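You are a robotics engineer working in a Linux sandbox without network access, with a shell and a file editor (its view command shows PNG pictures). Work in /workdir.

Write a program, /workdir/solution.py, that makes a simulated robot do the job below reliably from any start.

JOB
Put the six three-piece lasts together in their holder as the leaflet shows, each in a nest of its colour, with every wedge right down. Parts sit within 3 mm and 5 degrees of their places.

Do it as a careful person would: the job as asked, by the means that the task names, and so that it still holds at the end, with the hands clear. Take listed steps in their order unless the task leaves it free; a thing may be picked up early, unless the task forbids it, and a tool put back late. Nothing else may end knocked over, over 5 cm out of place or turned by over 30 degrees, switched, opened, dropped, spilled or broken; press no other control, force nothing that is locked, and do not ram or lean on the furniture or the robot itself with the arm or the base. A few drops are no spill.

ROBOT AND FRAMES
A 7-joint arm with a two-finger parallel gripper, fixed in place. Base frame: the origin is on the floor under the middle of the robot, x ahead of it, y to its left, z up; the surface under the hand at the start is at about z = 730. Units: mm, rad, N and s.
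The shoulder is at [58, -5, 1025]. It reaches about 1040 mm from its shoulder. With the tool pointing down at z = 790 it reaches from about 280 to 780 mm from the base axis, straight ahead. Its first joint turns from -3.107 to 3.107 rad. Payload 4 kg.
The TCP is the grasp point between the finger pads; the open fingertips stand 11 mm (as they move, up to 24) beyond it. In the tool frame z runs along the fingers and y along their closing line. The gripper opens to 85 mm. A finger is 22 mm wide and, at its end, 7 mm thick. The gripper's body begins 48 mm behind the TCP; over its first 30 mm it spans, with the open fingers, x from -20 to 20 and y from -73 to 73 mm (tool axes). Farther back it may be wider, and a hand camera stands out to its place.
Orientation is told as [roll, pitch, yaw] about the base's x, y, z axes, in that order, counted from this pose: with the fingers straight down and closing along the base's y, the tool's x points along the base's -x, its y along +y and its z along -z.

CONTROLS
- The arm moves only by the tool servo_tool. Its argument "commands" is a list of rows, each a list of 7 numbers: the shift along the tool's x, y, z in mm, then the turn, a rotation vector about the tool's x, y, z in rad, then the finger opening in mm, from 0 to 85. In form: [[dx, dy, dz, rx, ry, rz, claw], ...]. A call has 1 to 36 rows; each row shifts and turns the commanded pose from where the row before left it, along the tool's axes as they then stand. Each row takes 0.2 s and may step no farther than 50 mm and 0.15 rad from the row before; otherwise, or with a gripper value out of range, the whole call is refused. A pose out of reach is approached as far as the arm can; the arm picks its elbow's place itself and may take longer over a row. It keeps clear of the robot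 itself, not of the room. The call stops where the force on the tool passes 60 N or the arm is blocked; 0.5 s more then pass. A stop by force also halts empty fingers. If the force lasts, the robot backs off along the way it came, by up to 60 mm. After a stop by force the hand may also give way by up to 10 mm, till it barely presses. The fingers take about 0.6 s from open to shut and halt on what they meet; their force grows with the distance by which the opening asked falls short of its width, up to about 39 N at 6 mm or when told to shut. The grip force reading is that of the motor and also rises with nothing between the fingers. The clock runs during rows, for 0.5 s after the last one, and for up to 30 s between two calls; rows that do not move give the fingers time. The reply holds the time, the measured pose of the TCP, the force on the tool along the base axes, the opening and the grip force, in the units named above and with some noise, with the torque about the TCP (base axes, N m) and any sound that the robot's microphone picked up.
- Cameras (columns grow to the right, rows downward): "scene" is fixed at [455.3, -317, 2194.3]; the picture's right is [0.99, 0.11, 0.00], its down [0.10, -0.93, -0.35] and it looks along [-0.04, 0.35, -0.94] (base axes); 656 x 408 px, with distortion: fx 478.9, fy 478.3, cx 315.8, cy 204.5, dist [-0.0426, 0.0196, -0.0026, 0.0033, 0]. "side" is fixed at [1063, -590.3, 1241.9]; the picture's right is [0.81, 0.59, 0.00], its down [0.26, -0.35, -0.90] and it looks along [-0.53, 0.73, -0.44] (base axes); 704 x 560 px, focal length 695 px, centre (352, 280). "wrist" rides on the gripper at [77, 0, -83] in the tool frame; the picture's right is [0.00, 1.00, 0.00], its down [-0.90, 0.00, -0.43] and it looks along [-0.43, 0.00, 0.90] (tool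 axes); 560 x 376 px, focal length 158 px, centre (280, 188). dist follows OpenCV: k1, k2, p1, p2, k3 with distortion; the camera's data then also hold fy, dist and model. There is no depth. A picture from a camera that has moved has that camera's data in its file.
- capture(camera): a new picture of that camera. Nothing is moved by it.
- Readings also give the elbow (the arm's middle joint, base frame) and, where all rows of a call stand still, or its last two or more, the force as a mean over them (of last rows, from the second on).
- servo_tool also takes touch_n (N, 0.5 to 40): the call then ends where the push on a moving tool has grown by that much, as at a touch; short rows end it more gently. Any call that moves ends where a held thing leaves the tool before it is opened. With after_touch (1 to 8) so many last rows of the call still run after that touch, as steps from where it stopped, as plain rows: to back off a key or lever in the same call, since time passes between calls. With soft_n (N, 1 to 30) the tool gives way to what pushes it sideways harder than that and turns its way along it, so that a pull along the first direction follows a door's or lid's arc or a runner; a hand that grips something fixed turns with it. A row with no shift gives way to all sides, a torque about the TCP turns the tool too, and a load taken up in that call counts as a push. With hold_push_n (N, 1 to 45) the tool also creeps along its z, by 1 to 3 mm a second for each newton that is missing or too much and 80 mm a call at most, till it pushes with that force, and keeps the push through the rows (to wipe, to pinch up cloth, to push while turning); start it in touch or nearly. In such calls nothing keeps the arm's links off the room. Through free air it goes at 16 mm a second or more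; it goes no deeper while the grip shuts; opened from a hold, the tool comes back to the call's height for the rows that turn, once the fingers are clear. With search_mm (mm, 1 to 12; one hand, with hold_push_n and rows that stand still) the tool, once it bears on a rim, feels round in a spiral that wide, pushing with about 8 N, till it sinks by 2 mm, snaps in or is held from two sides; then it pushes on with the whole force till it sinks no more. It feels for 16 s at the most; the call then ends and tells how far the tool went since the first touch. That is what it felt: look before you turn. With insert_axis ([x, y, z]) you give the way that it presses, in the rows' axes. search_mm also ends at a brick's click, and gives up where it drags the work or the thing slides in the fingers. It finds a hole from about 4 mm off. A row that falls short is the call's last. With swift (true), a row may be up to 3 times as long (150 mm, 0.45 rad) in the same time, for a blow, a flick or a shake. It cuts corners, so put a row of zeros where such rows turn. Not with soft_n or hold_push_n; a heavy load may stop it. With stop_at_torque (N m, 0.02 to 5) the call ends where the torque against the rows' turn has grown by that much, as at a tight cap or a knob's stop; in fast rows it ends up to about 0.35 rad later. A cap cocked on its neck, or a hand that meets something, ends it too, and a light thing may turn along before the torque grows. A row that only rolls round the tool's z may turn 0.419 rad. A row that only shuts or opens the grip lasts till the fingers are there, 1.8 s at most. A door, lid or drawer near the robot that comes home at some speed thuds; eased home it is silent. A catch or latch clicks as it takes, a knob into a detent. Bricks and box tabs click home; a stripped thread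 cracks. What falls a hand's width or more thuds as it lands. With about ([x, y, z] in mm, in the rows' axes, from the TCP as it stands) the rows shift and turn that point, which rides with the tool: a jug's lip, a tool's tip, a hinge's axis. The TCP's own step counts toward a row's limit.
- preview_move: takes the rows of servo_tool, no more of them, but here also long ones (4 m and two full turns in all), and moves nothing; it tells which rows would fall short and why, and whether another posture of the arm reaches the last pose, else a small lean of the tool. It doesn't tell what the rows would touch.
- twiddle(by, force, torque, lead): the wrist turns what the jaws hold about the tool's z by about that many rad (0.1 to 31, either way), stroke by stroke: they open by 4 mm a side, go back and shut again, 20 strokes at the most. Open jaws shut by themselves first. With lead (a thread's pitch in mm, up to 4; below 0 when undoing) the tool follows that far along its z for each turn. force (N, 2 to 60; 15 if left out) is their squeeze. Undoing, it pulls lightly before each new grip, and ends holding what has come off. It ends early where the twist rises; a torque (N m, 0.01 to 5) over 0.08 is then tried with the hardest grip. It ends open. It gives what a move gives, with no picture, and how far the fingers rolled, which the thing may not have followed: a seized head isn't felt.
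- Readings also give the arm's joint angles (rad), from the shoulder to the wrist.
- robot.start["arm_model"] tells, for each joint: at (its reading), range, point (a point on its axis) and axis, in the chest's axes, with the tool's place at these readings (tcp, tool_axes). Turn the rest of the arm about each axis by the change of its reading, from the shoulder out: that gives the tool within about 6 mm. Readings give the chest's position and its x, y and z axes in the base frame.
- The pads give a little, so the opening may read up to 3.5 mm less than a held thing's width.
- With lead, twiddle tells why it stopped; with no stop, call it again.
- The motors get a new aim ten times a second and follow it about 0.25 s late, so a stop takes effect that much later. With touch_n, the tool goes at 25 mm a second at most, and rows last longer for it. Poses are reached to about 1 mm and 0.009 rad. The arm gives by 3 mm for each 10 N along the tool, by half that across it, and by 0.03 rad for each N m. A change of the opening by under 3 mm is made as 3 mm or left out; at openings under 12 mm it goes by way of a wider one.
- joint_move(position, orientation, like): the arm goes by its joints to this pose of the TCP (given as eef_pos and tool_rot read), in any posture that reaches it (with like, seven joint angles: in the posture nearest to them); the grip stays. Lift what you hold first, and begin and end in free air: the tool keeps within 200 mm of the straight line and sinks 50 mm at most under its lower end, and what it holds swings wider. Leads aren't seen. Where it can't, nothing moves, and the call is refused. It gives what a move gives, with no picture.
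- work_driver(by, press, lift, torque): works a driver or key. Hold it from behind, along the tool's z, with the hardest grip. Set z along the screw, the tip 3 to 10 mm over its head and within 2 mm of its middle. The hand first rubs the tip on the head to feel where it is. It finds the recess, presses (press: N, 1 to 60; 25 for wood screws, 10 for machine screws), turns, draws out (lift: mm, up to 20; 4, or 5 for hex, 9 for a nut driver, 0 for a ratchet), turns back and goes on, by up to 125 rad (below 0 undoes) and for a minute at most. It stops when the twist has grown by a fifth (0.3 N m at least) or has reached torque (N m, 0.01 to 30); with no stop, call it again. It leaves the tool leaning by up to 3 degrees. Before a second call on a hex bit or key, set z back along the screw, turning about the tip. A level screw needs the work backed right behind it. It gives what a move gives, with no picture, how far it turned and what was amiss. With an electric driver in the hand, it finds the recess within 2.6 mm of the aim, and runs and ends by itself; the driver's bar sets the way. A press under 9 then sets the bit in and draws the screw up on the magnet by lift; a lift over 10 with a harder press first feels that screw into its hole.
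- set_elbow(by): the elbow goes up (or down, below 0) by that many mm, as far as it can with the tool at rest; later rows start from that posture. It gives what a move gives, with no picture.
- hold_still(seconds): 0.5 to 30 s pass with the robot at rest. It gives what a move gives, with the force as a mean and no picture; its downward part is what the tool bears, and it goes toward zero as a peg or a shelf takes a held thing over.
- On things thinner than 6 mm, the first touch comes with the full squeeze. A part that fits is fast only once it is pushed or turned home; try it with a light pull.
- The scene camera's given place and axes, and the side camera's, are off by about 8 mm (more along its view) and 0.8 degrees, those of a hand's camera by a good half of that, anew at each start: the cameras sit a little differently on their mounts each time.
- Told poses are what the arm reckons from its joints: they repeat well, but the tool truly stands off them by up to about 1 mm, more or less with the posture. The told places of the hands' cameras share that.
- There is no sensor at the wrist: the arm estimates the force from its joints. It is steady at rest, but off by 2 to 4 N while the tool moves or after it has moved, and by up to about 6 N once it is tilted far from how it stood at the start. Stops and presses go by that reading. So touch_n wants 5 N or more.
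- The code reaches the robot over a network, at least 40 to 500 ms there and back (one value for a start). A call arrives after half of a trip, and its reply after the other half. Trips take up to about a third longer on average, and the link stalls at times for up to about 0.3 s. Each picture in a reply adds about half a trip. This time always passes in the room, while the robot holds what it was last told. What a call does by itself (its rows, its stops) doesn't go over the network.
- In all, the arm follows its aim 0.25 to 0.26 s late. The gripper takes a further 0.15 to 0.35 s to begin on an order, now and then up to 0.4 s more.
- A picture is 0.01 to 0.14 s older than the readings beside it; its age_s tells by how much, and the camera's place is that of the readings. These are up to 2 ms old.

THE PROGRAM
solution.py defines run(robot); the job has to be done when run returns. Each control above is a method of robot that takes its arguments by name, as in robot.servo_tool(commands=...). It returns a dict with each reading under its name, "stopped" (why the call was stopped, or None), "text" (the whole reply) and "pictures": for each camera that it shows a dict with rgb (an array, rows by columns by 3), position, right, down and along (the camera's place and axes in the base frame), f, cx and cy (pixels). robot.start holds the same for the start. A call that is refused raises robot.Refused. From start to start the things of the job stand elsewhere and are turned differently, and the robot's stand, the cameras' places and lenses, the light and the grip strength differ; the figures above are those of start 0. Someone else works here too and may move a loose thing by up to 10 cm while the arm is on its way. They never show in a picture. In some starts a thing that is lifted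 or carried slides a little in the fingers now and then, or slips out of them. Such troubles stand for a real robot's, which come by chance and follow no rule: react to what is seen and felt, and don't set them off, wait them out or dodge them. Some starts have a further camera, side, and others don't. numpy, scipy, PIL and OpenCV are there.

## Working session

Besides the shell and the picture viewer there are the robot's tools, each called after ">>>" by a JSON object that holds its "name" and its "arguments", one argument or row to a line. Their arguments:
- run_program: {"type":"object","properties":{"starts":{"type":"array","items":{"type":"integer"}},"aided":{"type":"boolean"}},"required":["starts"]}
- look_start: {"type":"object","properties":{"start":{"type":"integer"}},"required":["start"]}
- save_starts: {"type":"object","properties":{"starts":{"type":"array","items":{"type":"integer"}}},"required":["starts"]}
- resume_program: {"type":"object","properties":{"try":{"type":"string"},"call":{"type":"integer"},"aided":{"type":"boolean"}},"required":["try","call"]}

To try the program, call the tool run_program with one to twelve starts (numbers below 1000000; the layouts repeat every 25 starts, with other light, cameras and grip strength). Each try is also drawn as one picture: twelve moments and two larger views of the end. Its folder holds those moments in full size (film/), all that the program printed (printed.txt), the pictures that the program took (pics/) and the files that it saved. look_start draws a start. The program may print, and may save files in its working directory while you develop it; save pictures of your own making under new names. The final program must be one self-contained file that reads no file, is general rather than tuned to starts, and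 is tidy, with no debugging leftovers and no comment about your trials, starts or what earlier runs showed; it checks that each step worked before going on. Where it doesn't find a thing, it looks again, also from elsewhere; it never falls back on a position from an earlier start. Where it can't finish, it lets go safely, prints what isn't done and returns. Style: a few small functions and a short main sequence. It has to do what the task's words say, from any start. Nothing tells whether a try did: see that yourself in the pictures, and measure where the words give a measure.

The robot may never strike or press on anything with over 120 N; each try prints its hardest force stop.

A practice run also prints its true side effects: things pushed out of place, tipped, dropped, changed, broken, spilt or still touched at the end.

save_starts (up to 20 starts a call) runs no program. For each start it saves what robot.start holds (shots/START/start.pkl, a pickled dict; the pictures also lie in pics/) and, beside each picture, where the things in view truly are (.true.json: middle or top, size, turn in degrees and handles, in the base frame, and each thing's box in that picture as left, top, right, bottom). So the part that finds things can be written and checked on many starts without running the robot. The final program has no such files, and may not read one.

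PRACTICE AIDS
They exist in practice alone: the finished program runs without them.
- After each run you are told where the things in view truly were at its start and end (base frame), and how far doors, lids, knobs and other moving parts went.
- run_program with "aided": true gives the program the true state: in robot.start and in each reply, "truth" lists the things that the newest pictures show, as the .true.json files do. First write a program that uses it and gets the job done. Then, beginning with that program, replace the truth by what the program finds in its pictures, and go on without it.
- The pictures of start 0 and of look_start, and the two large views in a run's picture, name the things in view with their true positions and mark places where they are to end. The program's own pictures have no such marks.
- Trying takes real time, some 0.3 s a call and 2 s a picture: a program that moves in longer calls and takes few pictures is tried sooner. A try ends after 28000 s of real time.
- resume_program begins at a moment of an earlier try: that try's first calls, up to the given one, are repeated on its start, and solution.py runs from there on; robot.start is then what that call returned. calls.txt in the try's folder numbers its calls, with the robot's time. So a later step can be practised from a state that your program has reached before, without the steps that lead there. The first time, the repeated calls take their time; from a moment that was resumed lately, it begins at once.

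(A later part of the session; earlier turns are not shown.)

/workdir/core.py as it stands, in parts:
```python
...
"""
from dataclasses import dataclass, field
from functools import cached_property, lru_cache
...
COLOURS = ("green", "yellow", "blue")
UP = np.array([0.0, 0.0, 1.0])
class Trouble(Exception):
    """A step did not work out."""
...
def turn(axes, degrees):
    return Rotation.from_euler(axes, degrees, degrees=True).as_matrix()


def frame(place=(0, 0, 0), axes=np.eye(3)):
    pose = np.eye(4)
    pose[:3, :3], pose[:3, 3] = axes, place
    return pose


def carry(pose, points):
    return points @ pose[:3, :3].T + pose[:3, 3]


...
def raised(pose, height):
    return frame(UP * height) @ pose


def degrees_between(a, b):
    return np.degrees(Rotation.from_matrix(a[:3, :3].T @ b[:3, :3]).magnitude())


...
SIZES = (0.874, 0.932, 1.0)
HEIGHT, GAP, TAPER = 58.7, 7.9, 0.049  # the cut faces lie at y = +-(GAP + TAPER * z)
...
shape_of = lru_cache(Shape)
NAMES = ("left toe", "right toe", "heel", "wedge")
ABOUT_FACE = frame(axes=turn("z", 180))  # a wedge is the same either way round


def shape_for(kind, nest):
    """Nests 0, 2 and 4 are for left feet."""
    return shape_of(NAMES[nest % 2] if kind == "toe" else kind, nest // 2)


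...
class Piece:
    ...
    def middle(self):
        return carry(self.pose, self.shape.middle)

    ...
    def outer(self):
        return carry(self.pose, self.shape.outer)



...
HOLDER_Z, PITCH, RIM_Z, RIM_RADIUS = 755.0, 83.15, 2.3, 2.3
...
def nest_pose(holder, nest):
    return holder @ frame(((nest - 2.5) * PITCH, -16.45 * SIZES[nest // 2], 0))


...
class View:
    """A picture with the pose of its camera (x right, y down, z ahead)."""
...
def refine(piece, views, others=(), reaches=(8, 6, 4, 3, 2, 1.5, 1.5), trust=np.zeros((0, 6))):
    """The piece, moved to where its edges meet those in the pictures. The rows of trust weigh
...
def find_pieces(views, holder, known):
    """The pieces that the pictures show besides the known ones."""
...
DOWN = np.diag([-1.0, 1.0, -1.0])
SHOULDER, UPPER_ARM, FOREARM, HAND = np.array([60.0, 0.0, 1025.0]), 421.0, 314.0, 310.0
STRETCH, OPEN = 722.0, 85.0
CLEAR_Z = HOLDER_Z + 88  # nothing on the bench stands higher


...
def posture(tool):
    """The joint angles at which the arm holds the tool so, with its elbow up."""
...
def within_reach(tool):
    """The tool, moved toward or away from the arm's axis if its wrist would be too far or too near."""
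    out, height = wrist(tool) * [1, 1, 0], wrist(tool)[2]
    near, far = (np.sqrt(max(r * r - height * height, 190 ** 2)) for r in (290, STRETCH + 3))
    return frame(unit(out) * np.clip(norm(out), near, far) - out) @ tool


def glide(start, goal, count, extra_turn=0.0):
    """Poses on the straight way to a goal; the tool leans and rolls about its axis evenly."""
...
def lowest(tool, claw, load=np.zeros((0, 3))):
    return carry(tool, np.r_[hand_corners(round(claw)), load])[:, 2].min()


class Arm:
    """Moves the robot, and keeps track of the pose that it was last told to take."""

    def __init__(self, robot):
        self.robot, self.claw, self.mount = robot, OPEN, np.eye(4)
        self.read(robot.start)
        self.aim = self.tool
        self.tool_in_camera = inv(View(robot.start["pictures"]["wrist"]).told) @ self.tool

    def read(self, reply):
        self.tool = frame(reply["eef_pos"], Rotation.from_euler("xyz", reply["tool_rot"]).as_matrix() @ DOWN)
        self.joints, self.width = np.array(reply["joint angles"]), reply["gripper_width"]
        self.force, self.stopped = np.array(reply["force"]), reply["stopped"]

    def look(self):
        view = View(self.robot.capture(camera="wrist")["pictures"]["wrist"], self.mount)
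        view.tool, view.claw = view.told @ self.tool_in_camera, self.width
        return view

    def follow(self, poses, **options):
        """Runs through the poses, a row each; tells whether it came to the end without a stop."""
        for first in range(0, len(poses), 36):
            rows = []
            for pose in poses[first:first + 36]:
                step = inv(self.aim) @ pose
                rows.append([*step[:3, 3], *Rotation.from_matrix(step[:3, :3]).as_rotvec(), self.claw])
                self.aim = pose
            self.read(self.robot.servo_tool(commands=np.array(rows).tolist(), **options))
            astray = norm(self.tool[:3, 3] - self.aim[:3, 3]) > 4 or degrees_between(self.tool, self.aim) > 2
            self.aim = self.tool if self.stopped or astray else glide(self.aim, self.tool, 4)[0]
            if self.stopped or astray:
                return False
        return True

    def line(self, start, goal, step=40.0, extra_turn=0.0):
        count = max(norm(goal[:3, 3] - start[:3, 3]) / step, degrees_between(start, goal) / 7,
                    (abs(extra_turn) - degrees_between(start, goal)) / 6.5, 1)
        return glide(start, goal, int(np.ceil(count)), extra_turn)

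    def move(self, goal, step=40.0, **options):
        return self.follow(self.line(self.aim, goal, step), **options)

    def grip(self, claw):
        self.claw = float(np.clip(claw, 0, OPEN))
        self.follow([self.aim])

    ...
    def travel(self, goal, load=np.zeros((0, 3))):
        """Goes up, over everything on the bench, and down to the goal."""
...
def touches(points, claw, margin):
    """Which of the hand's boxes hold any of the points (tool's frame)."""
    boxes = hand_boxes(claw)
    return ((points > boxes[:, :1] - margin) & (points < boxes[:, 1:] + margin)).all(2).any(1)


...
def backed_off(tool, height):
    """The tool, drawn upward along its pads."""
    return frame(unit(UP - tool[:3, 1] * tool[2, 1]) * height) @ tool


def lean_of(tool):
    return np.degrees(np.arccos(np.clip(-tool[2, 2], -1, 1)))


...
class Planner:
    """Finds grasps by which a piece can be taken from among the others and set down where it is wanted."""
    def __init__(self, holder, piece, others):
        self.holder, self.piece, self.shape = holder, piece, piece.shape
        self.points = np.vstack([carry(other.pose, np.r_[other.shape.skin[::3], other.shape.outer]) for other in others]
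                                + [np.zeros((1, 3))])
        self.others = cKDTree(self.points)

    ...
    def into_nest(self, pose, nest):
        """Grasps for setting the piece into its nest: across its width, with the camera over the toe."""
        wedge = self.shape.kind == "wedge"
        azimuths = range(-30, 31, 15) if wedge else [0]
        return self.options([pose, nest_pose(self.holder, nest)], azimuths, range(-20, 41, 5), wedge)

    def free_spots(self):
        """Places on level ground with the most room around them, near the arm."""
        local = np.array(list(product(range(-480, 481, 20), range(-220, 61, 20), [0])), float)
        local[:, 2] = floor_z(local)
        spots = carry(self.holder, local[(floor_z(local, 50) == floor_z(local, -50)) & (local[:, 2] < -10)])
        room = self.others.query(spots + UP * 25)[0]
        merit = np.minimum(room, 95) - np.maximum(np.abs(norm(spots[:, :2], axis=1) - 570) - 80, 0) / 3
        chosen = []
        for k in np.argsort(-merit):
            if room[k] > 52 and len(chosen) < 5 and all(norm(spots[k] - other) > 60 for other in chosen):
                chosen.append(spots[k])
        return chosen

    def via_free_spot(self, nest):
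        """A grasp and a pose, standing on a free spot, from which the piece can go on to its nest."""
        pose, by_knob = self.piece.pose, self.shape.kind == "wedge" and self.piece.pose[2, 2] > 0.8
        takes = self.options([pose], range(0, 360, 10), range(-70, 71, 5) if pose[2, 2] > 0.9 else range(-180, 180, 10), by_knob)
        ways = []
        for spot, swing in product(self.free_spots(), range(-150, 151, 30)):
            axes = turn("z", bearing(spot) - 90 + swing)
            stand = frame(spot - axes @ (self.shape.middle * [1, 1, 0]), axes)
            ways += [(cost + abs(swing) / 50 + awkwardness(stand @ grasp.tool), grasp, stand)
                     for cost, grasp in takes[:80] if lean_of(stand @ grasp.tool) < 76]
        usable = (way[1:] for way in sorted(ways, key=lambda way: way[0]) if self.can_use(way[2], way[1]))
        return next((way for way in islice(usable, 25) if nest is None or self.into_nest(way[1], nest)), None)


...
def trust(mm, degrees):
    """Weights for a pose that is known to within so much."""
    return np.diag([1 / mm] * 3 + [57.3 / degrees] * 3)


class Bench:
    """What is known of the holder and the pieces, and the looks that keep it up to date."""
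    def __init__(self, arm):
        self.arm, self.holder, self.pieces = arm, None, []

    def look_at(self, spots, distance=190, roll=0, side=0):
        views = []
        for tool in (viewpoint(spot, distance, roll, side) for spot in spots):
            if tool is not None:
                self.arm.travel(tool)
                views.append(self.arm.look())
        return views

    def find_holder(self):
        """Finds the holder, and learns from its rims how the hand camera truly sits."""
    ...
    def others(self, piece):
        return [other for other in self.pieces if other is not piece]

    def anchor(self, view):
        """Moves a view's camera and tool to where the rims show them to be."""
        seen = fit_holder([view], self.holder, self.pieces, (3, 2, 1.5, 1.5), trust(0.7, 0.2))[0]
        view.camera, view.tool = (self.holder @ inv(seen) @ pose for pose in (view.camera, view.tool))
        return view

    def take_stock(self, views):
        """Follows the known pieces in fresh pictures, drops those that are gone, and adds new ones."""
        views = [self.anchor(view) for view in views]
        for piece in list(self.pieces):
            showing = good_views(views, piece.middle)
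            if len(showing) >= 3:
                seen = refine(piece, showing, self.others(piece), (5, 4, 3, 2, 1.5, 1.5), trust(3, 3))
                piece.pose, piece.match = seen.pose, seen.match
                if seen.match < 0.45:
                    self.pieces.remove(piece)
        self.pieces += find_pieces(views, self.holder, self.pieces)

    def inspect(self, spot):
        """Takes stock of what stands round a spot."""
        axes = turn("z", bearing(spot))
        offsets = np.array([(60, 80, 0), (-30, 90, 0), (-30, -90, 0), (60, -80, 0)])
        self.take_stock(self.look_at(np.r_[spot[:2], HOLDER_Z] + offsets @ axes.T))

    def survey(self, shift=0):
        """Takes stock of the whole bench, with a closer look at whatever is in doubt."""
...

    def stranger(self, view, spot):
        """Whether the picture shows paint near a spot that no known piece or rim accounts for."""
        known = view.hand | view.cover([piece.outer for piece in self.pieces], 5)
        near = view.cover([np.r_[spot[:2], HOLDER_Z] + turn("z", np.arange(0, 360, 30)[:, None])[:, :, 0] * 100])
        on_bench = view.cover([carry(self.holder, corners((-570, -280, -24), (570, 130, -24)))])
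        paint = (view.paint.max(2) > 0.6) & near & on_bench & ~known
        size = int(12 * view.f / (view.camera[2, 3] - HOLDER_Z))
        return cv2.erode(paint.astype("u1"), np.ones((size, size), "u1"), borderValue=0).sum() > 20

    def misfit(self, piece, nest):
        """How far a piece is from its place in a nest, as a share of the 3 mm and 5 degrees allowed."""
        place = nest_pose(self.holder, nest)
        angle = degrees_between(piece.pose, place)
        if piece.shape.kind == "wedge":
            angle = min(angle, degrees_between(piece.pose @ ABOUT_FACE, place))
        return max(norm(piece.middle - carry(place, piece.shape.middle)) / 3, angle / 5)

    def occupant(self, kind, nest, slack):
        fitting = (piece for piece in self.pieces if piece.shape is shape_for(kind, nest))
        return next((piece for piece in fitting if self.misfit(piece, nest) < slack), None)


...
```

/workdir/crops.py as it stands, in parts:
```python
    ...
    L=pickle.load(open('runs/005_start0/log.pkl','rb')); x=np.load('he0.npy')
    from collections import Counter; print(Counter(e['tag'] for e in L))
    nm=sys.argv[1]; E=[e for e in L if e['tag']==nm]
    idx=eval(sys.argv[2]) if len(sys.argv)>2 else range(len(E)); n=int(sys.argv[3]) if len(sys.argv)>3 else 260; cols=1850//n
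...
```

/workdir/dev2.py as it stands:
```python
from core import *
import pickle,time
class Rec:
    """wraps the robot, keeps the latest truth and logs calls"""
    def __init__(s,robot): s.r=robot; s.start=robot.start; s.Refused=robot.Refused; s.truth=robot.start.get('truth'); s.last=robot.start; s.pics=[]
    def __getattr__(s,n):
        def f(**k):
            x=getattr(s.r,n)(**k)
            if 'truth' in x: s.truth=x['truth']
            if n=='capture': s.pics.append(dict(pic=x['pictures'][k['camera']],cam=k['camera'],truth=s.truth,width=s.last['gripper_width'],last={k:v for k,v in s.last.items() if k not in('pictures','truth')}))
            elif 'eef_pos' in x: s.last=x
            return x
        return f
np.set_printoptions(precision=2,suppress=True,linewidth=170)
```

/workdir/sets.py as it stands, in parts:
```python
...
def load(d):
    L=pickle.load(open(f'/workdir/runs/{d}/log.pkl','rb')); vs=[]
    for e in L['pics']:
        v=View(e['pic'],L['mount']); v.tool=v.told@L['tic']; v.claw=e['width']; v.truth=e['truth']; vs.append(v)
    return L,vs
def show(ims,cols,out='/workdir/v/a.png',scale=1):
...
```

```bash
cd /workdir && python3 - <<'E'
import re
p='src/40_arm.py'; s=open(p).read()
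s=s.replace('''STRETCH, OPEN = 722.0, 85.0
''','''STRETCH, OPEN = 722.0, 85.0
CAMERA = frame((77, 0, -83), turn("YZ", [-25.5, 90]))  # in the tool's frame
''')
old=s[s.index('class Arm:'):s.index('    def line(self')]
new='''class Arm:
    """Moves the robot, and keeps track of the pose that it was last told to take."""

    def __init__(self, robot):
        self.robot, self.claw, self.mount = robot, OPEN, np.eye(4)
        self.aim = View(robot.start["pictures"]["wrist"]).told @ inv(CAMERA)
        self.bias = self.aim[:3, 3] - robot.start["eef_pos"]  # of the readings, against the camera's places
        self.read(robot.start)

    def read(self, reply):
        self.tool = frame(reply["eef_pos"] + self.bias, Rotation.from_euler("xyz", reply["tool_rot"]).as_matrix() @ DOWN)
        self.joints, self.width = np.array(reply["joint angles"]), reply["gripper_width"]
        self.force, self.stopped = np.array(reply["force"]), reply["stopped"]

    def look(self):
        view = View(self.robot.capture(camera="wrist")["pictures"]["wrist"], self.mount)
        view.tool, view.claw = view.told @ inv(CAMERA), self.width
        self.bias, self.tool = self.bias + (view.tool - self.tool)[:3, 3] / 8, view.tool
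        return view

    def follow(self, poses, **options):
        """Runs through the poses; tells whether it came to the end without a stop."""
        poses = [pose for start, goal in zip([self.aim] + poses, poses) for pose in self.line(start, goal, 48)]
        for first in range(0, len(poses), 36):
            rows, aim = [], self.aim
            for pose in poses[first:first + 36]:
                step, aim = inv(aim) @ pose, pose
                rows.append([*step[:3, 3], *Rotation.from_matrix(step[:3, :3]).as_rotvec(), self.claw])
            self.read(self.robot.servo_tool(commands=np.array(rows).tolist(), **options))
            astray = norm(self.tool[:3, 3] - aim[:3, 3]) > 4 or degrees_between(self.tool, aim) > 2
            self.aim = self.tool if self.stopped or astray else glide(aim, self.tool, 4)[0]
            if self.stopped or astray:
                NOTE("stop", self.stopped, (self.tool - aim)[:3, 3], degrees_between(self.tool, aim), self.force) if not options or not self.stopped else 0
                return False
        return True

'''
s=s.replace(old,new)
open(p,'w').write(s)

p='src/50_grasp.py'; s=open(p).read()
s=s.replace('''        self.holder, self.piece, self.shape = holder, piece, piece.shape
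''','''        self.holder, self.piece, self.shape = holder, piece, piece.shape
        if piece.shape.kind == "wedge" and piece.pose[:2, 1] @ piece.middle[:2] < 0:
            piece.pose = piece.pose @ ABOUT_FACE
''')
s=s.replace('''    def free_spots(self):
        """Places on level ground with the most room around them, near the arm."""''','''    def free_spots(self, away):
        """Places on level ground with the most room around them, near the arm and that far from the piece."""''')
s=s.replace('''        room = self.others.query(spots + UP * 25)[0]
''','''        room = self.others.query(spots + UP * 25)[0] * (norm(spots - self.piece.middle, axis=1) > away)
''')
s=s.replace('''        """A grasp and a pose, standing on a free spot, from which the piece can go on to its nest."""''','''        """A grasp and a pose, standing on a free spot, from which the piece can go on to a nest, if one is given."""''')
s=s.replace("product(self.free_spots(), range(-150, 151, 30))","product(self.free_spots(120 if nest is None else 0), range(-150, 151, 30))")
open(p,'w').write(s)

p='src/60_bench.py'; s=open(p).read()
s=s.replace('''        self.arm, self.holder, self.pieces = arm, None, []
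''','''        self.arm, self.holder, self.pieces = arm, None, []
        self.fillings = Counter()  # how often a piece of each kind was set into each nest
''')
s=s.replace('''                piece.pose, piece.match = seen.pose, seen.match
''','''                NOTE("lost", piece.shape.name, seen.match, piece.middle) if seen.match < 0.45 else 0
                piece.pose, piece.match = seen.pose, seen.match
''')
s=s.replace('''        self.pieces += find_pieces(views, self.holder, self.pieces)
''','''        fresh = find_pieces(views, self.holder, self.pieces)
        NOTE("new", len(self.pieces), [(p.shape.name, p.match, p.middle, p.pose[2, 2]) for p in fresh]) if self.pieces and fresh else 0
        self.pieces += fresh
''')
s=s.replace('''    def stranger(self''','''    def review(self):
        """Takes stock of the holder."""
        spots = [(u, v, 0) for k, v in enumerate((70, -50)) for u in np.linspace(-260, 260, 5)[::(-1) ** k]]
        self.take_stock(self.look_at(carry(self.holder, np.array(spots))))

    def missing(self):
        counts = Counter(piece.shape for piece in self.pieces)
        return sum((Counter(shape_for(*place) for place in product(KINDS, range(6))) - counts).values())

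    def stranger(self''')
s=s[:s.index('    def occupant(')]+'''    def occupant(self, kind, nest, slack=None):
        """The piece that sits in a place. One that was set in repeatedly may use up more of what is allowed."""
        slack = slack or min(0.55 + 0.15 * self.fillings[kind, nest], 0.95)
        fitting = (piece for piece in self.pieces if piece.shape is shape_for(kind, nest))
        return next((piece for piece in fitting if self.misfit(piece, nest) < slack), None)

    def vacancies(self, kinds):
        return [place for place in product(kinds, range(6)) if self.occupant(*place) is None]

    def loose(self):
        seated = [self.occupant(*place) for place in product(KINDS, range(6))]
        return [piece for piece in self.pieces if piece not in seated]

    def blockers(self, kind, nest):
        """The pieces on a nest, but for its own toe and heel where they are not what is to be set in."""
        mates = [self.occupant(mate, nest, 3) for mate in KINDS[:2] if mate != kind]
        local = inv(self.holder @ frame(((nest - 2.5) * PITCH, 0, 0)))
        return [piece for piece in self.pieces if piece not in mates
                and (np.abs(carry(local, piece.outer)[:, :2]) < (45, 75)).all(1).any()]
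'''
open(p,'w').write(s)

p='src/10_shapes.py'; s=open(p).read()
s=s.replace('''NAMES = ("left toe", "right toe", "heel", "wedge")
''','''NAMES = ("left toe", "right toe", "heel", "wedge")
KINDS = ("toe", "heel", "wedge")  # in the leaflet's order
''')
open(p,'w').write(s)
p='src/00_head.py'; s=open(p).read()
s=s.replace("from dataclasses import dataclass, field","from collections import Counter\nfrom dataclasses import dataclass")
open(p,'w').write(s)
E
cat > src/70_hands.py <<'E'


# ---------------------------------------------------------------- moving a piece

class Move:
    """Takes one piece by a grasp and sets it down at a target, checking each step."""

    def __init__(self, bench, piece, grasp, target, nest=None):
        self.bench, self.arm, self.piece, self.grasp = bench, bench.arm, piece, grasp
        self.origin, self.target, self.nest = piece.pose, target, nest
        self.held = None  # the piece's pose in the tool's frame

    def run(self):
        NOTE(">>", self.piece.shape.name, "nest", self.nest, self.piece.middle, "lean", lean_of(self.origin @ self.grasp.tool), lean_of(self.target @ self.grasp.tool), self.target[:2, 3])
        try:
            self.take()
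            if self.nest is not None and self.piece.shape.kind == "wedge":
                self.slide_in()
            else:
                self.set_down()
            self.bench.fillings[self.piece.shape.kind, self.nest] += 1
            self.let_go()
            self.confirm()
        except Trouble as trouble:
            print(f"The {self.piece.shape.name} was not moved as planned: {trouble}.")
            self.recover()

    def take(self):
        arm, piece, grasp = self.arm, self.piece, self.grasp
        tool, arm.claw = piece.pose @ grasp.tool, grasp.opening
        rise = piece.outer[:, 2].max() + 22 - lowest(tool, grasp.opening)
        if not arm.travel(backed_off(tool, rise)):
            raise Trouble("the way to it was blocked")
        view = arm.look()
        seen = refine(piece, [view], self.bench.others(piece), (5, 4, 3, 2, 1.5, 1.5), trust(0.8, 0.5))
        NOTE("pre", seen.match, seen.middle - piece.middle, degrees_between(seen.pose, piece.pose), self.bench.stranger(view, piece.middle))
        if seen.match < 0.4 or norm(seen.middle - piece.middle) > 4 or self.bench.stranger(view, piece.middle):
            raise Trouble("things are not where they were")
        self.origin, tool = seen.pose, seen.pose @ grasp.tool
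        arm.move(backed_off(tool, rise - 8))
        if not arm.move(tool, 10, touch_n=12):
            raise Trouble("the fingers met something")
        arm.grip(0)
        self.held = inv(arm.tool) @ seen.pose
        self.held[1, 3] = inv(grasp.tool)[1, 3]
        NOTE("grip", arm.width, grasp.width, arm.force)
        if not -8 < arm.width - grasp.width < 4:
            self.let_go()
            raise Trouble("the grip missed")
        arm.move(raised(arm.aim, 35), 12)
        self.check_hold(arm.look())

    @property
    def holding(self):
        return self.held is not None and self.arm.width > 0.6 * self.grasp.width

    def check_hold(self, view):
        """Finds how the piece now sits in the fingers."""
        if not self.holding:
            raise Trouble("it slipped out")
        guess = Piece(self.piece.shape, view.tool @ self.held)
        seen = refine(guess, [view], self.bench.others(self.piece), (6, 6, 4, 4, 3, 2, 1.5, 1.5), trust(1.5, 2))
        NOTE("hold", seen.match, (seen.middle - guess.middle) @ view.tool[:3, :3], Rotation.from_matrix(inv(view.tool)[:3, :3] @ seen.pose[:3, :3] @ self.held[:3, :3].T).as_rotvec(degrees=True), self.arm.width)
        if seen.match < 0.3:
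            raise Trouble("it sits askew in the fingers")
        self.held, self.piece.pose = inv(view.tool) @ seen.pose, seen.pose

    def tool_for(self, pose, height=0):
        return raised(pose, height) @ inv(self.held)

    def carry_to(self, pose, height):
        """Carries the piece to a height over a pose, and takes a look there."""
        arrived = self.arm.travel(self.tool_for(pose, height), carry(self.held, self.piece.shape.outer))
        self.piece.pose = self.arm.tool @ self.held
        if not arrived:
            raise Trouble("the way was blocked" if self.holding else "it slipped out")
        return self.arm.look()

    def bring(self, height):
        """Brings the piece over its target. Gives the motion from what the rims show to what the arm reckons."""
        view = self.carry_to(self.target, CLEAR_Z - self.target[2, 3])
        self.check_hold(view)
        if self.bench.stranger(view, self.target[:3, 3]):
            raise Trouble("something is in its way")
        view = self.carry_to(self.target, height) if self.target[2, 3] + height < CLEAR_Z else view
        told = view.tool
        self.check_hold(self.bench.anchor(view))
        NOTE("anchor", (told @ inv(view.tool) @ self.target)[:3, 3] - self.target[:3, 3], degrees_between(told, view.tool))
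        return told @ inv(view.tool)

    def lower(self, pose, height, step, push):
        """Lowers the piece to a height over a pose, or till it touches. Gives the height that it has reached."""
        self.arm.move(self.tool_for(pose, height), step, touch_n=push)
        self.piece.pose = self.arm.tool @ self.held
        NOTE("low", (inv(pose) @ self.piece.pose)[:3, 3], degrees_between(pose, self.piece.pose), self.arm.stopped, self.arm.force)
        if not self.holding:
            raise Trouble("it slipped out")
        return self.piece.pose[2, 3] - pose[2, 3]

    def set_down(self):
        target = self.bring(22) @ self.target
        self.arm.move(self.tool_for(target, 7), 8)
        self.lower(target, -3, 1.2, 6)
        self.piece.pose = self.target

    def slide_in(self):
        """Lets the wedge's tongues into the grooves of the toe and the heel, and pushes it right down."""
        top = HEIGHT * SIZES[self.piece.shape.colour]
        toe, heel = (self.bench.occupant(kind, self.nest) for kind in KINDS[:2])
        target = self.bring(top + 14) @ glide(toe.pose, heel.pose, 2)[0]
        self.arm.move(self.tool_for(target, top + 4), 6)
        for height, step, push in ((top - 14, 1.5, 6), (4, 4, 10), (-3, 1.2, 10)):
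            if self.lower(target, height, step, push) > max(height, 0) + 2:
                self.arm.move(self.tool_for(target, top + 10), 5)
                raise Trouble("it did not slide right down")
        self.piece.pose = self.target

    def let_go(self):
        self.held = None
        self.arm.grip(min(self.arm.width + 14, max(self.grasp.opening, self.arm.width + 8)))
        self.arm.move(backed_off(self.arm.aim, 55), 15)

    def confirm(self):
        view = self.bench.anchor(self.arm.look())
        seen = refine(self.piece, [view], self.bench.others(self.piece), (4, 3, 2, 1.5, 1.5), trust((2, 2, 0.3), (0.5, 0.5, 3)))
        NOTE("conf", seen.match, (seen.middle - self.piece.middle) @ self.target[:3, :3], degrees_between(seen.pose, self.piece.pose))
        if seen.match < 0.4:
            raise Trouble("it is not seen where it was set down")
        self.piece.pose = seen.pose

    def recover(self):
        """Puts back what is still held, and takes stock wherever the piece may now be."""
        spots = [self.piece.middle]
        if self.holding:
            self.arm.travel(self.tool_for(self.origin, 30), carry(self.held, self.piece.shape.outer))
            self.arm.move(self.tool_for(self.origin, -8), 2, touch_n=6)
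            self.piece.pose = self.arm.tool @ self.held
            spots.insert(0, self.piece.middle)
            self.let_go()
        elif self.held is not None:
            self.bench.pieces.remove(self.piece)
        for spot in spots:
            self.bench.inspect(spot)
E
cat > src/80_main.py <<'E'


# ---------------------------------------------------------------- the job

def next_move(bench, kinds):
    """The best move toward filling the next places: straight in, by way of a free spot, or making room."""
    def planner(piece):
        return Planner(bench.holder, piece, bench.others(piece))

    vacancies, loose = bench.vacancies(kinds), bench.loose()
    blockers = {nest: bench.blockers(kind, nest) for kind, nest in vacancies if kind == vacancies[0][0]}
    wanted = [(piece, nest) for nest, piece in product(blockers, loose) if piece.shape is shape_for(vacancies[0][0], nest)]
    ready = [(piece, nest) for piece, nest in wanted if set(blockers[nest]) <= {piece}]
    ways = [(cost, Move(bench, piece, grasp, nest_pose(bench.holder, nest), nest))
            for piece, nest in ready for cost, grasp in planner(piece).into_nest(piece.pose, nest)[:1]]
    if ways:
        return min(ways, key=lambda way: way[0])[1]
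    neighbours = sorted(((norm(other.middle - piece.middle), other) for piece, _ in ready for other in loose
                         if other is not piece), key=lambda pair: pair[0])
    in_the_way = sorted(sum(blockers.values(), []), key=lambda piece: -piece.outer[:, 2].max())
    in_the_way += [other for distance, other in neighbours if distance < 140]
    for piece, nest in ready + [(piece, None) for piece in dict.fromkeys(in_the_way)]:
        way = planner(piece).via_free_spot(nest)
        if way:
            return Move(bench, piece, *way)
    return None


def fill(bench, kinds):
    """Moves pieces till a look over the holder shows all those of some kinds in their places."""
    searches = 0
    for _ in range(30):
        if not bench.vacancies(kinds):
            bench.review()
            NOTE("review", [(p.match, bench.misfit(p, n)) for k, n in product(kinds, range(6)) for p in [bench.occupant(k, n, 5)] if p])
            if not bench.vacancies(kinds):
                return
        move = None if bench.missing() and searches == 0 else next_move(bench, kinds)
        if move:
            move.run()
        elif searches < 4:
            searches += 1
            bench.survey(shift=35 * (-1) ** searches)
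        else:
            raise Trouble("a piece cannot be found or taken")
    raise Trouble("too many moves have failed")


def run(robot):
    bench = Bench(Arm(robot))
    try:
        bench.find_holder()
        bench.survey()
        for count in (1, 2, 3):
            fill(bench, KINDS[:count])
        print("All six lasts are in their nests.")
    except (Trouble, robot.Refused) as trouble:
        undone = [f"{shape_for(*place).name} in nest {place[1] + 1}" for place in bench.vacancies(KINDS)]
        print(f"Stopped, as {trouble}. Not done: {', '.join(undone)}.")
    bench.arm.travel(within_reach(raised(bench.arm.aim, 80)))
E
python3 - <<'E'
p='/workdir/src/60_bench.py'; s=open(p).read()
s=s.replace('''    """Weights for a pose that is known to within so much."""
    return np.diag([1 / mm] * 3 + [57.3 / degrees] * 3)''','''    """Weights for a pose that is known to within so much, along and about all axes or each one."""
    return np.diag(np.r_[np.ones(3) / mm, np.full(3, 57.3) / degrees])''')
open(p,'w').write(s)
E
cat > exp.py <<'E'
import sys; sys.path.insert(0,'/workdir')
from sets import *
import core
def run(robot):
    robot=Rec(robot); B=[]; log=[]
    class Bn(core.Bench):
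        def __init__(s,a): super().__init__(a); B.append(s)
    core.Bench=Bn
    look=core.Arm.look
    def lk(s):
        v=look(s); e=robot.pics[-1]; e['known']=[(p.shape.name,p.pose.copy()) for p in B[0].pieces]; e['tag']=sys._getframe(1).f_code.co_name; return v
    core.Arm.look=lk
    core.STAMP=lambda: f"{len(robot.pics)}|{robot.last['time']:.0f}"
    try: core.run(robot)
    finally:
        b=B[0]
        for e in robot.pics: e['pic']=dict(e['pic'],rgb=cv2.imencode('.png',e['pic']['rgb'])[1])
        pickle.dump(dict(pics=robot.pics,holder=b.holder,mount=b.arm.mount,known=[(p.shape.name,p.pose) for p in b.pieces]),open('log.pkl','wb'))
E
cat > src/05_dev.py <<'E'

STAMP = lambda: ''
def NOTE(*a):
    def f(x):
        if isinstance(x, (list, tuple)): return '(' + ' '.join(map(f, x)) + ')'
        if isinstance(x, np.ndarray): return '[' + ' '.join('%.1f' % v for v in x.ravel()) + ']'
        return '%.2f' % x if isinstance(x, (float, np.floating)) else str(x)[:60]
    print(STAMP(), *map(f, a), file=open('notes.txt', 'a'))
E
python3 - <<'E'
p='/workdir/sets.py'; s=open(p).read()
s=s.replace('''        v=View(e['pic'],L['mount']); v.tool=v.told@L['tic']; v.claw=e['width']; v.truth=e['truth']; vs.append(v)
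    return L,vs''','''        vs.append(view_of(L,e))
    return L,vs
def view_of(L,e):
    if isinstance(e,int): e=L['pics'][e]
    p=e['pic']
    if p['rgb'].ndim<3: p=dict(p,rgb=cv2.imdecode(p['rgb'],1))
    v=View(p,L['mount']); v.tool=v.told@inv(CAMERA); v.claw=e['width']; v.truth=e['truth']; v.known=pieces_from(e.get('known',[])); return v
def pieces_from(known): return [Piece(shape_of(n.split(' ',1)[1],COLOURS.index(n.split()[0])),T,.8) for n,T in known]
def log(d): return pickle.load(open(glob.glob(f'/workdir/runs/{d}*/log.pkl')[0],'rb'))''')
open(p,'w').write(s)
E
python3 build.py && cp exp.py solution.py && cat > t_plan.py <<'E'
from sets import *
import sys
def bench_of(d):
    b=Bench(None); b.holder=raised(log(d)['holder'],1); b.pieces=pieces_from(pickle.load(open(f'runs/{d}/found.pkl','rb'))); return b
def play(b):
    for n in range(60):
        if not b.vacancies(KINDS): return print('done',n)
        t=time.time(); m=next_move(b,KINDS)
        if m is None: return print('STUCK',b.vacancies(KINDS))
        a,z=m.piece.pose@m.grasp.tool,m.target@m.grasp.tool
        print(f'{m.piece.shape.name:17s} r{norm(m.piece.middle[:2]):.0f} up{m.piece.pose[2,2]:.2f} nest {m.nest} lean {lean_of(a):.0f}>{lean_of(z):.0f} w{m.grasp.width:.0f} c{m.grasp.cost:.1f} q7 {posture(a)[6]:.1f}>{posture(z)[6]:.1f} {time.time()-t:.1f}s')
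        m.piece.pose=m.target
if __name__=='__main__':
    for d in sys.argv[1:]: play(bench_of(d))
E
export OMP_NUM_THREADS=1 OPENBLAS_NUM_THREADS=1; python3 t_plan.py 007_start10
```

```text
blue left toe     r627 up1.00 nest 4 lean 1>0 w53 c2.3 q7 -2.7>0.4 3.0s
yellow right toe  r703 up1.00 nest 3 lean 0>0 w52 c4.7 q7 1.6>0.2 0.5s
blue right toe    r593 up1.00 nest 5 lean 0>0 w57 c5.3 q7 -2.4>0.5 0.4s
green left toe    r535 up1.00 nest 0 lean 0>0 w47 c6.2 q7 2.3>-0.2 0.2s
green right toe   r802 up1.00 nest 1 lean 11>10 w49 c5.1 q7 0.6>-0.0 0.1s
STUCK [('toe', 2), ('heel', 0), ('heel', 1), ('heel', 2), ('heel', 3), ('heel', 4), ('heel', 5), ('wedge', 0), ('wedge', 1), ('wedge', 2), ('wedge', 3), ('wedge', 4), ('wedge', 5)]
```

```bash
cd /workdir && export OMP_NUM_THREADS=1 OPENBLAS_NUM_THREADS=1; python3 - <<'E'
from sets import *
print([n for n,T in pickle.load(open('runs/007_start10/found.pkl','rb'))])
import json
print(glob.glob('shots/3/*/*'))
r=pickle.load(open('rough.pkl','rb')); print(list(r)[:4], r[list(r)[0]])
for s in range(25):
    T={}
    for f in glob.glob(f'shots/{s}/pics/*.true.json'):
        j=json.load(open(f))
        j=j if isinstance(j,list) else j.get('things',j)
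        for t in j: T[tuple(np.round(t['centre']))]=t
    print(s,len(T),end='; ')
print(t)
E
```

```text
['green right toe', 'green left toe', 'green heel', 'green heel', 'green wedge', 'green wedge', 'yellow right toe', 'yellow heel', 'yellow heel', 'yellow heel', 'yellow wedge', 'yellow wedge', 'blue right toe', 'blue left toe', 'blue heel', 'blue heel', 'blue wedge', 'blue wedge']
['shots/3/pics/000_wrist.true.json', 'shots/3/pics/000_scene.png', 'shots/3/pics/000_side.true.json', 'shots/3/pics/000_wrist.json', 'shots/3/pics/000_scene.json', 'shots/3/pics/000_scene.true.json', 'shots/3/pics/000_wrist.png', 'shots/3/pics/000_side.json', 'shots/3/pics/000_side.png']
[(0, 'scene'), (0, 'wrist'), (1, 'scene'), (1, 'wrist')] (0.09929726272821426, array([[  0.71,   0.71,   0.  , 616.  ],
       [ -0.71,   0.71,   0.  , 260.  ],
       [  0.  ,   0.  ,   1.  , 754.  ],
       [  0.  ,   0.  ,   0.  ,   1.  ]]))
0 16; 1 16; 2 16; 3 16; 4 16; 5 16; 6 16; 7 16; 8 16; 9 16; 10 16; 11 16; 12 16; 13 16; 14 16; 15 16; 16 16; 17 16; 18 16; 19 16; 20 16; 21 16; 22 16; 23 16; 24 16; {'name': 'right last toe', 'centre': [396.0, 567.0, 769.0], 'size': [56.0, 76.0, 59.0], 'yaw': -42.0, 'tilt': 0, 'foot_top_z': [739.0, 798.0], 'box': [220, 103, 243, 134]}
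```

>>> {"name": "run_program", "arguments": {
  "starts": [10],
  "aided": true
}}

```text
start 10: the program ran to its end; ended at 985 s after 680 calls; force stops 0; side effects: none; picture: runs/010_start10/film.png
truly, at the start (base frame, mm): left last toe middle [44.0, 529.0, 756.0], turned 134.0 degrees; last heel middle [835.0, -54.0, 756.0], turned 130.0 degrees; last wedge middle [495.0, 184.0, 772.0], turned -45.0 degrees; right last toe middle [793.0, -146.0, 756.0], turned -73.0 degrees; last heel middle [165.0, 491.0, 765.0], turned 1.0 degrees; last wedge middle [304.0, 345.0, 772.0], turned 19.0 degrees; left last toe middle [916.0, 12.0, 758.0], turned 139.0 degrees; last heel middle [221.0, 387.0, 767.0], turned 177.0 degrees; last wedge middle [368.0, 219.0, 774.0], turned -50.0 degrees; right last toe middle [247.0, 658.0, 767.0], turned 75.0 degrees; last heel middle [738.0, -196.0, 748.0], turned 54.0 degrees; last wedge middle [517.0, 111.0, 774.0], turned -45.0 degrees; left last toe middle [620.0, -35.0, 769.0], turned 113.0 degrees; last heel middle [201.0, 581.0, 769.0], turned 47.0 degrees; last wedge middle [424.0, 163.0, 776.0], turned -41.0 degrees; right last toe middle [265.0, 525.0, 769.0], turned -158.0 degrees
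truly, at the end (base frame, mm): left last toe middle [420.0, 508.0, 781.0], turned -45.0 degrees; last heel middle [431.0, 403.0, 781.0], turned -46.0 degrees; last wedge middle [495.0, 184.0, 772.0], turned -45.0 degrees; right last toe middle [478.0, 449.0, 781.0], turned -44.0 degrees; last heel middle [373.0, 461.0, 781.0], turned -46.0 degrees; last wedge middle [304.0, 345.0, 772.0], turned 19.0 degrees; left last toe middle [538.0, 391.0, 783.0], turned -45.0 degrees; last heel middle [221.0, 387.0, 767.0], turned 177.0 degrees; last wedge middle [368.0, 219.0, 774.0], turned -50.0 degrees; right last toe middle [595.0, 334.0, 783.0], turned -46.0 degrees; last heel middle [738.0, -196.0, 748.0], turned 54.0 degrees; last wedge middle [517.0, 111.0, 774.0], turned -45.0 degrees; left last toe middle [658.0, 275.0, 785.0], turned -45.0 degrees; last heel middle [663.0, 163.0, 785.0], turned -45.0 degrees; last wedge middle [424.0, 163.0, 776.0], turned -41.0 degrees; right last toe middle [716.0, 218.0, 785.0], turned -46.0 degrees
The green heel was not moved as planned: it is not seen where it was set down.
The blue heel was not moved as planned: things are not where they were.
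The green wedge was not moved as planned: things are not where they were.
Stopped, as too many moves have failed. Not done: green right toe in nest 2, yellow heel in nest 3, yellow heel in nest 4, green wedge in nest 1, green wedge in nest 2, yellow wedge in nest 3, yellow wedge in nest 4, blue wedge in nest 5, blue wedge in nest 6.
```

```bash
cd /workdir && wc runs/010_start10/notes.txt && grep -v -E "^\S+ (anchor|grip)" runs/010_start10/notes.txt | cut -c1-200 | head -150
```

```text
  329  3164 17342 runs/010_start10/notes.txt
35|77 >> blue left toe nest 4 [627.1 -34.2 759.6] lean 0.70 0.00 [625.8 241.8]
36|98 pre 0.91 [-0.1 0.2 0.0] 0.15 False
37|105 hold 0.86 [-0.2 -0.8 0.7] [-0.2 1.0 -0.2] 53.50
38|113 hold 0.86 [0.1 0.2 -0.0] [-0.2 -1.1 0.1] 53.50
39|115 hold 0.81 [0.5 -0.1 -0.3] [-0.3 0.6 -0.5] 53.50
39|118 low [0.4 0.6 0.1] 0.42 None [-1.1 -0.4 5.1]
40|122 conf 0.54 [0.3 0.7 0.1] 0.34
40|122 >> yellow right toe nest 3 [255.4 655.3 757.7] lean 0.42 0.00 [567.9 301.5]
41|128 pre 0.80 [-1.3 -0.2 0.3] 0.15 False
42|134 hold 0.76 [0.4 0.5 -0.2] [0.5 0.1 0.9] 51.50
43|140 hold 0.83 [-1.2 -0.0 0.6] [-0.1 -0.0 -0.4] 51.50
44|142 hold 0.83 [1.2 0.3 -0.9] [-0.3 0.2 -0.2] 51.50
44|145 low [-0.2 1.5 1.9] 0.44 stopped in row 9: the force on the tool changed by as much a [-0.7 0.0 -0.9]
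45|148 conf 0.67 [-0.8 -0.3 0.1] 0.18
45|148 >> blue right toe nest 5 [264.4 531.6 759.2] lean 0.89 0.00 [684.5 182.9]
46|154 pre 0.87 [-0.4 -0.7 -0.2] 0.42 False
47|160 hold 0.93 [1.1 0.6 0.7] [0.4 0.2 -1.1] 56.00
48|166 hold 0.92 [-0.5 -0.6 0.1] [-0.3 -1.9 1.6] 56.00
49|168 hold 0.77 [0.9 -0.1 0.5] [-1.4 0.4 -0.9] 56.00
49|172 low [0.4 1.2 -0.8] 0.29 None [-1.8 0.0 3.2]
50|174 conf 0.66 [0.3 2.0 0.0] 0.73
50|174 >> green left toe nest 0 [49.8 533.3 747.0] lean 0.54 0.00 [392.5 478.9]
51|182 pre 0.86 [0.2 -0.7 -0.3] 0.09 False
52|188 hold 0.62 [-0.2 -0.7 1.0] [0.9 2.6 1.2] 46.80
53|196 hold 0.72 [0.1 0.2 -0.9] [-0.3 -2.5 -1.1] 46.80
54|198 hold 0.74 [0.9 -0.1 -0.5] [-0.0 0.5 -0.1] 46.80
54|201 low [-0.2 0.3 -0.8] 0.51 None [0.8 -0.4 3.1]
55|204 conf 0.49 [0.4 0.7 0.1] 0.87
55|204 >> green right toe nest 1 [787.5 -150.0 747.5] lean 10.67 10.00 [451.2 420.0]
56|210 pre 0.76 [0.5 0.4 -0.2] 0.20 False
57|217 hold 0.73 [-0.3 0.5 -0.1] [-0.0 0.5 0.1] 47.90
58|222 hold 0.76 [-0.8 -0.0 0.0] [0.1 -1.4 -1.0] 47.90
59|225 hold 0.73 [1.1 -0.0 -0.1] [0.1 1.7 0.9] 47.90
59|228 low [-0.2 0.2 -0.1] 0.23 None [1.4 1.0 3.7]
60|231 conf 0.42 [0.2 0.3 0.1] 1.08
60|231 >> yellow left toe nest None [921.0 14.1 749.8] lean 30.33 30.00 [305.2 537.6]
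61|244 pre 0.86 [0.2 0.2 0.0] 0.20 False
62|252 hold 0.95 [-0.2 0.1 0.3] [0.9 0.1 -0.3] 71.10
63|260 hold 0.87 [-0.1 0.1 -0.4] [0.2 -0.7 -0.1] 71.10
64|262 hold 0.93 [0.0 0.0 -0.0] [-0.1 0.1 0.0] 71.10
64|266 low [0.5 1.3 1.5] 0.26 stopped in row 9: the force on the tool changed by as much a [0.9 -1.3 0.3]
65|269 conf 0.77 [0.2 1.3 0.1] 0.47
65|269 >> yellow left toe nest 2 [324.4 569.5 757.5] lean 4.96 5.00 [509.2 360.4]
66|275 pre 0.85 [0.3 0.1 -0.1] 0.26 False
67|282 hold 0.90 [0.5 -0.6 -0.3] [-0.0 0.2 -0.1] 52.40
68|286 hold 0.90 [-0.7 0.1 0.3] [-0.2 -0.6 -0.3] 52.40
69|288 hold 0.86 [1.1 -0.0 -0.5] [0.1 0.7 0.1] 52.40
69|292 low [-0.5 1.0 1.5] 0.19 stopped in row 9: the force on the tool changed by as much a [-0.8 0.9 -0.6]
70|295 conf 0.59 [-0.4 -0.1 0.1] 0.21
80|314 review ((0.58 0.21) (0.53 0.27) (0.65 0.31) (0.62 0.43) (0.53 0.25) (0.60 0.44))
80|314 >> blue heel nest 5 [201.6 582.5 765.1] lean 0.10 0.00 [684.5 182.9]
81|325 pre 0.84 [-0.7 -1.0 -0.1] 0.13 False
82|332 hold 0.90 [-0.3 -0.0 0.0] [-0.2 0.2 0.7] 43.10
83|337 hold 0.82 [-0.1 0.0 0.3] [-0.1 0.4 0.2] 43.10
84|339 hold 0.95 [-0.1 -0.0 -0.0] [0.1 -0.1 -0.1] 43.10
84|343 low [0.2 -0.3 -0.8] 0.18 None [-0.8 -0.4 4.7]
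85|346 conf 0.58 [0.5 0.9 -0.1] 0.33
85|346 >> blue heel nest 4 [490.7 39.8 765.4] lean 0.20 0.00 [625.8 241.8]
86|350 pre 0.78 [-0.3 0.3 -0.4] 0.15 False
87|357 hold 0.91 [-0.5 -0.1 0.1] [0.1 0.7 -0.2] 43.10
88|361 hold 0.94 [-0.1 -0.0 0.1] [0.1 0.1 0.1] 43.10
89|363 hold 0.85 [-0.0 -0.1 -0.1] [-0.0 -0.2 0.2] 43.10
89|367 low [0.6 0.7 -1.1] 0.40 None [0.5 0.6 2.6]
90|369 conf 0.58 [1.0 1.2 -0.1] 1.16
90|369 >> green heel nest 0 [166.2 492.5 761.7] lean 0.47 0.00 [392.5 478.9]
91|375 pre 0.69 [-0.3 -0.3 -0.0] 0.17 False
92|382 hold 0.61 [-0.7 -0.1 0.3] [-0.4 0.5 0.7] 37.50
93|385 hold 0.54 [0.4 0.2 -0.6] [-0.1 -0.5 -0.8] 37.50
94|387 hold 0.54 [0.2 -0.1 0.4] [-0.1 0.8 0.4] 37.50
94|391 low [-0.6 0.4 1.1] 0.15 stopped in row 9: the force on the tool changed by as much a [-0.3 1.5 0.0]
95|393 conf 0.39 [0.2 0.9 -0.0] 0.33
99|403 new 18 ((yellow left toe 0.42 [533.8 396.4 795.2] -0.55) (yellow heel 0.92 [575.6 339.2 776.1] 0.75) (blue heel 0.69 [591.6 250.3 784.7] 0.59))
99|403 >> green heel nest None [834.1 -57.3 752.4] lean 20.35 20.00 [644.0 -12.4]
100|428 pre 0.76 [0.1 0.0 0.4] 0.30 False
101|435 hold 0.74 [0.1 -0.1 0.7] [-0.4 1.0 0.4] 37.50
102|446 hold 0.82 [0.1 0.1 -0.7] [0.1 -1.3 0.0] 37.50
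103|448 hold 0.70 [-0.2 0.0 0.2] [-0.2 -0.2 0.1] 37.50
103|451 low [-0.2 0.6 -0.0] 0.36 None [-0.2 0.8 3.0]
104|454 conf 0.67 [-0.1 1.5 -0.1] 0.64
104|454 >> green heel nest 1 [621.1 -11.8 761.9] lean 0.12 0.00 [451.2 420.0]
105|457 pre 0.62 [-0.2 -0.1 -0.2] 0.12 False
106|464 hold 0.76 [-0.5 -0.1 -0.3] [-0.4 0.3 0.3] 37.50
107|468 hold 0.60 [0.1 -0.0 -0.0] [0.0 -0.3 0.1] 37.50
108|470 hold 0.53 [0.1 0.0 0.4] [-0.0 0.7 -0.1] 37.50
108|474 low [0.1 0.4 -0.4] 0.18 None [-0.8 0.3 2.9]
109|476 conf 0.50 [-0.3 0.7 -0.0] 0.61
109|476 >> blue heel nest None [591.6 250.3 784.7] lean 20.87 40.00 [620.1 15.9]
110|494 pre 0.03 [-0.0 -0.0 0.0] 0.01 False
114|503 lost yellow left toe 0.06 [533.8 396.4 795.2]
114|503 lost yellow heel 0.13 [575.6 339.2 776.1]
114|503 lost blue heel 0.06 [591.6 250.3 784.7]
114|503 new 18 ((green wedge 0.69 [494.7 433.2 776.4] 0.96) (green heel 0.62 [449.7 400.5 774.7] -0.64) (green left toe 0.88 [441.2 485.0 782.9] -0.78) (yellow wedge 0.70 [553.4 388.7 763.7] 0.53) (ye
114|503 >> green wedge nest None [494.7 433.2 776.4] lean 15.49 0.00 [266.9 512.0]
115|518 pre 0.37 [-0.1 -0.0 0.0] 0.02 False
119|529 lost green wedge 0.26 [494.7 433.2 776.4]
119|529 lost green heel 0.26 [449.7 400.5 774.7]
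119|529 lost green left toe 0.09 [441.2 485.0 782.9]
119|529 new 20 ((yellow right toe 0.62 [548.7 389.4 777.4] 0.80) (yellow heel 0.83 [598.0 345.1 765.5] 0.74) (blue wedge 0.73 [642.3 294.1 784.2] 0.97) (blue left toe 0.55 [621.8 258.6 779.8] 0.13) (b
119|529 >> green right toe nest 1 [475.0 445.2 770.5] lean 2.04 5.00 [451.2 420.0]
120|538 pre 0.53 [0.4 0.2 0.2] 0.22 False
121|544 hold 0.62 [-1.8 0.3 -0.2] [2.2 -1.8 -2.5] 48.40
122|546 hold 0.71 [-1.2 0.2 -0.8] [-3.6 -1.8 -1.8] 48.40
123|548 hold 0.79 [0.9 -0.1 0.5] [1.1 0.1 1.2] 48.40
123|552 low [-0.3 -0.2 -1.0] 0.35 None [0.0 2.2 2.5]
124|555 conf 0.80 [0.1 3.3 0.1] 1.08
124|555 >> green right toe nest 1 [477.1 446.5 772.4] lean 0.03 0.00 [451.2 420.0]
125|557 pre 0.76 [-0.2 -0.2 0.4] 0.08 False
126|564 hold 0.66 [-2.1 0.1 0.1] [0.3 0.1 -0.4] 48.40
127|565 hold 0.72 [-1.6 0.3 0.5] [-0.7 -1.1 0.0] 48.40
128|568 hold 0.83 [0.7 -0.0 1.2] [0.5 0.4 1.6] 48.40
128|571 low [-0.4 0.4 -1.5] 0.12 None [0.3 1.3 0.5]
129|574 conf 0.73 [-0.4 3.2 0.1] 0.05
129|574 >> green right toe nest 1 [476.7 446.9 772.4] lean 0.04 0.00 [451.2 420.0]
130|576 pre 0.75 [0.1 -0.1 0.5] 0.02 False
131|583 hold 0.66 [-2.0 0.2 0.5] [0.5 0.0 -0.6] 48.40
132|585 hold 0.71 [-1.5 0.2 0.3] [-0.7 -1.2 -0.4] 48.40
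133|587 hold 0.80 [0.8 -0.0 1.1] [0.4 0.4 1.4] 48.40
133|591 low [-0.4 0.8 -1.5] 0.15 None [1.0 1.0 1.7]
134|593 conf 0.76 [-0.2 3.3 0.1] 0.12
134|593 >> green right toe nest 1 [476.8 446.8 772.4] lean 0.03 0.00 [451.2 420.0]
135|596 pre 0.77 [0.0 -0.2 0.5] 0.03 False
136|602 hold 0.65 [-1.9 -0.0 0.3] [0.3 0.4 -0.8] 47.90
137|604 hold 0.70 [-1.6 0.2 0.6] [-0.6 -1.4 -0.4] 47.90
138|606 hold 0.84 [0.9 -0.2 1.1] [0.4 0.6 1.2] 47.90
138|610 low [0.0 -0.2 -1.8] 0.12 None [-0.1 0.5 1.8]
139|612 conf 0.78 [-0.1 3.0 0.1] 0.41
139|612 >> green right toe nest 1 [476.7 446.4 772.4] lean 0.03 0.00 [451.2 420.0]
140|615 pre 0.79 [0.1 -0.1 0.5] 0.03 False
141|621 hold 0.63 [-2.4 -0.0 0.2] [0.1 0.4 -1.1] 47.90
142|623 hold 0.69 [-1.7 0.2 0.6] [-0.5 -1.6 -0.1] 47.90
143|626 hold 0.82 [0.9 -0.2 1.2] [0.2 0.7 1.1] 47.90
143|629 low [-0.0 0.3 -1.5] 0.14 None [-1.0 0.9 0.4]
144|632 conf 0.79 [-0.1 3.1 0.1] 0.38
144|632 >> green right toe nest 1 [476.8 446.5 772.4] lean 0.03 0.00 [451.2 420.0]
145|634 pre 0.78 [0.1 0.1 0.4] 0.03 False
146|641 hold 0.65 [-2.3 0.0 -0.0] [0.3 0.4 -0.6] 48.40
147|642 hold 0.71 [-1.6 0.2 0.6] [-0.7 -1.4 -0.2] 48.40
148|645 hold 0.80 [0.9 -0.1 0.9] [0.8 0.7 1.4] 48.40
148|648 low [0.3 0.2 -1.1] 0.16 None [-0.3 1.2 0.7]
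149|651 conf 0.74 [-0.2 3.3 0.1] 0.64
149|651 >> green right toe nest 1 [476.9 446.7 772.4] lean 0.03 0.00 [451.2 420.0]
150|653 pre 0.77 [0.0 -0.2 0.5] 0.02 False
151|660 hold 0.63 [-2.0 0.1 0.3] [0.2 0.6 -0.6] 47.90
152|662 hold 0.71 [-1.6 0.2 0.5] [-0.7 -1.6 -0.4] 47.90
153|664 hold 0.82 [0.8 -0.1 1.2] [0.2 0.6 1.3] 47.90
153|668 low [-0.5 0.3 -1.4] 0.33 None [-0.6 0.2 1.2]
154|670 conf 0.77 [-0.5 3.2 0.1] 0.04
154|670 >> green right toe nest 1 [476.6 446.8 772.4] lean 0.04 0.00 [451.2 420.0]
155|673 pre 0.76 [0.2 -0.2 0.5] 0.04 False
156|680 hold 0.64 [-2.0 0.0 0.1] [0.5 0.3 -0.7] 47.90
```

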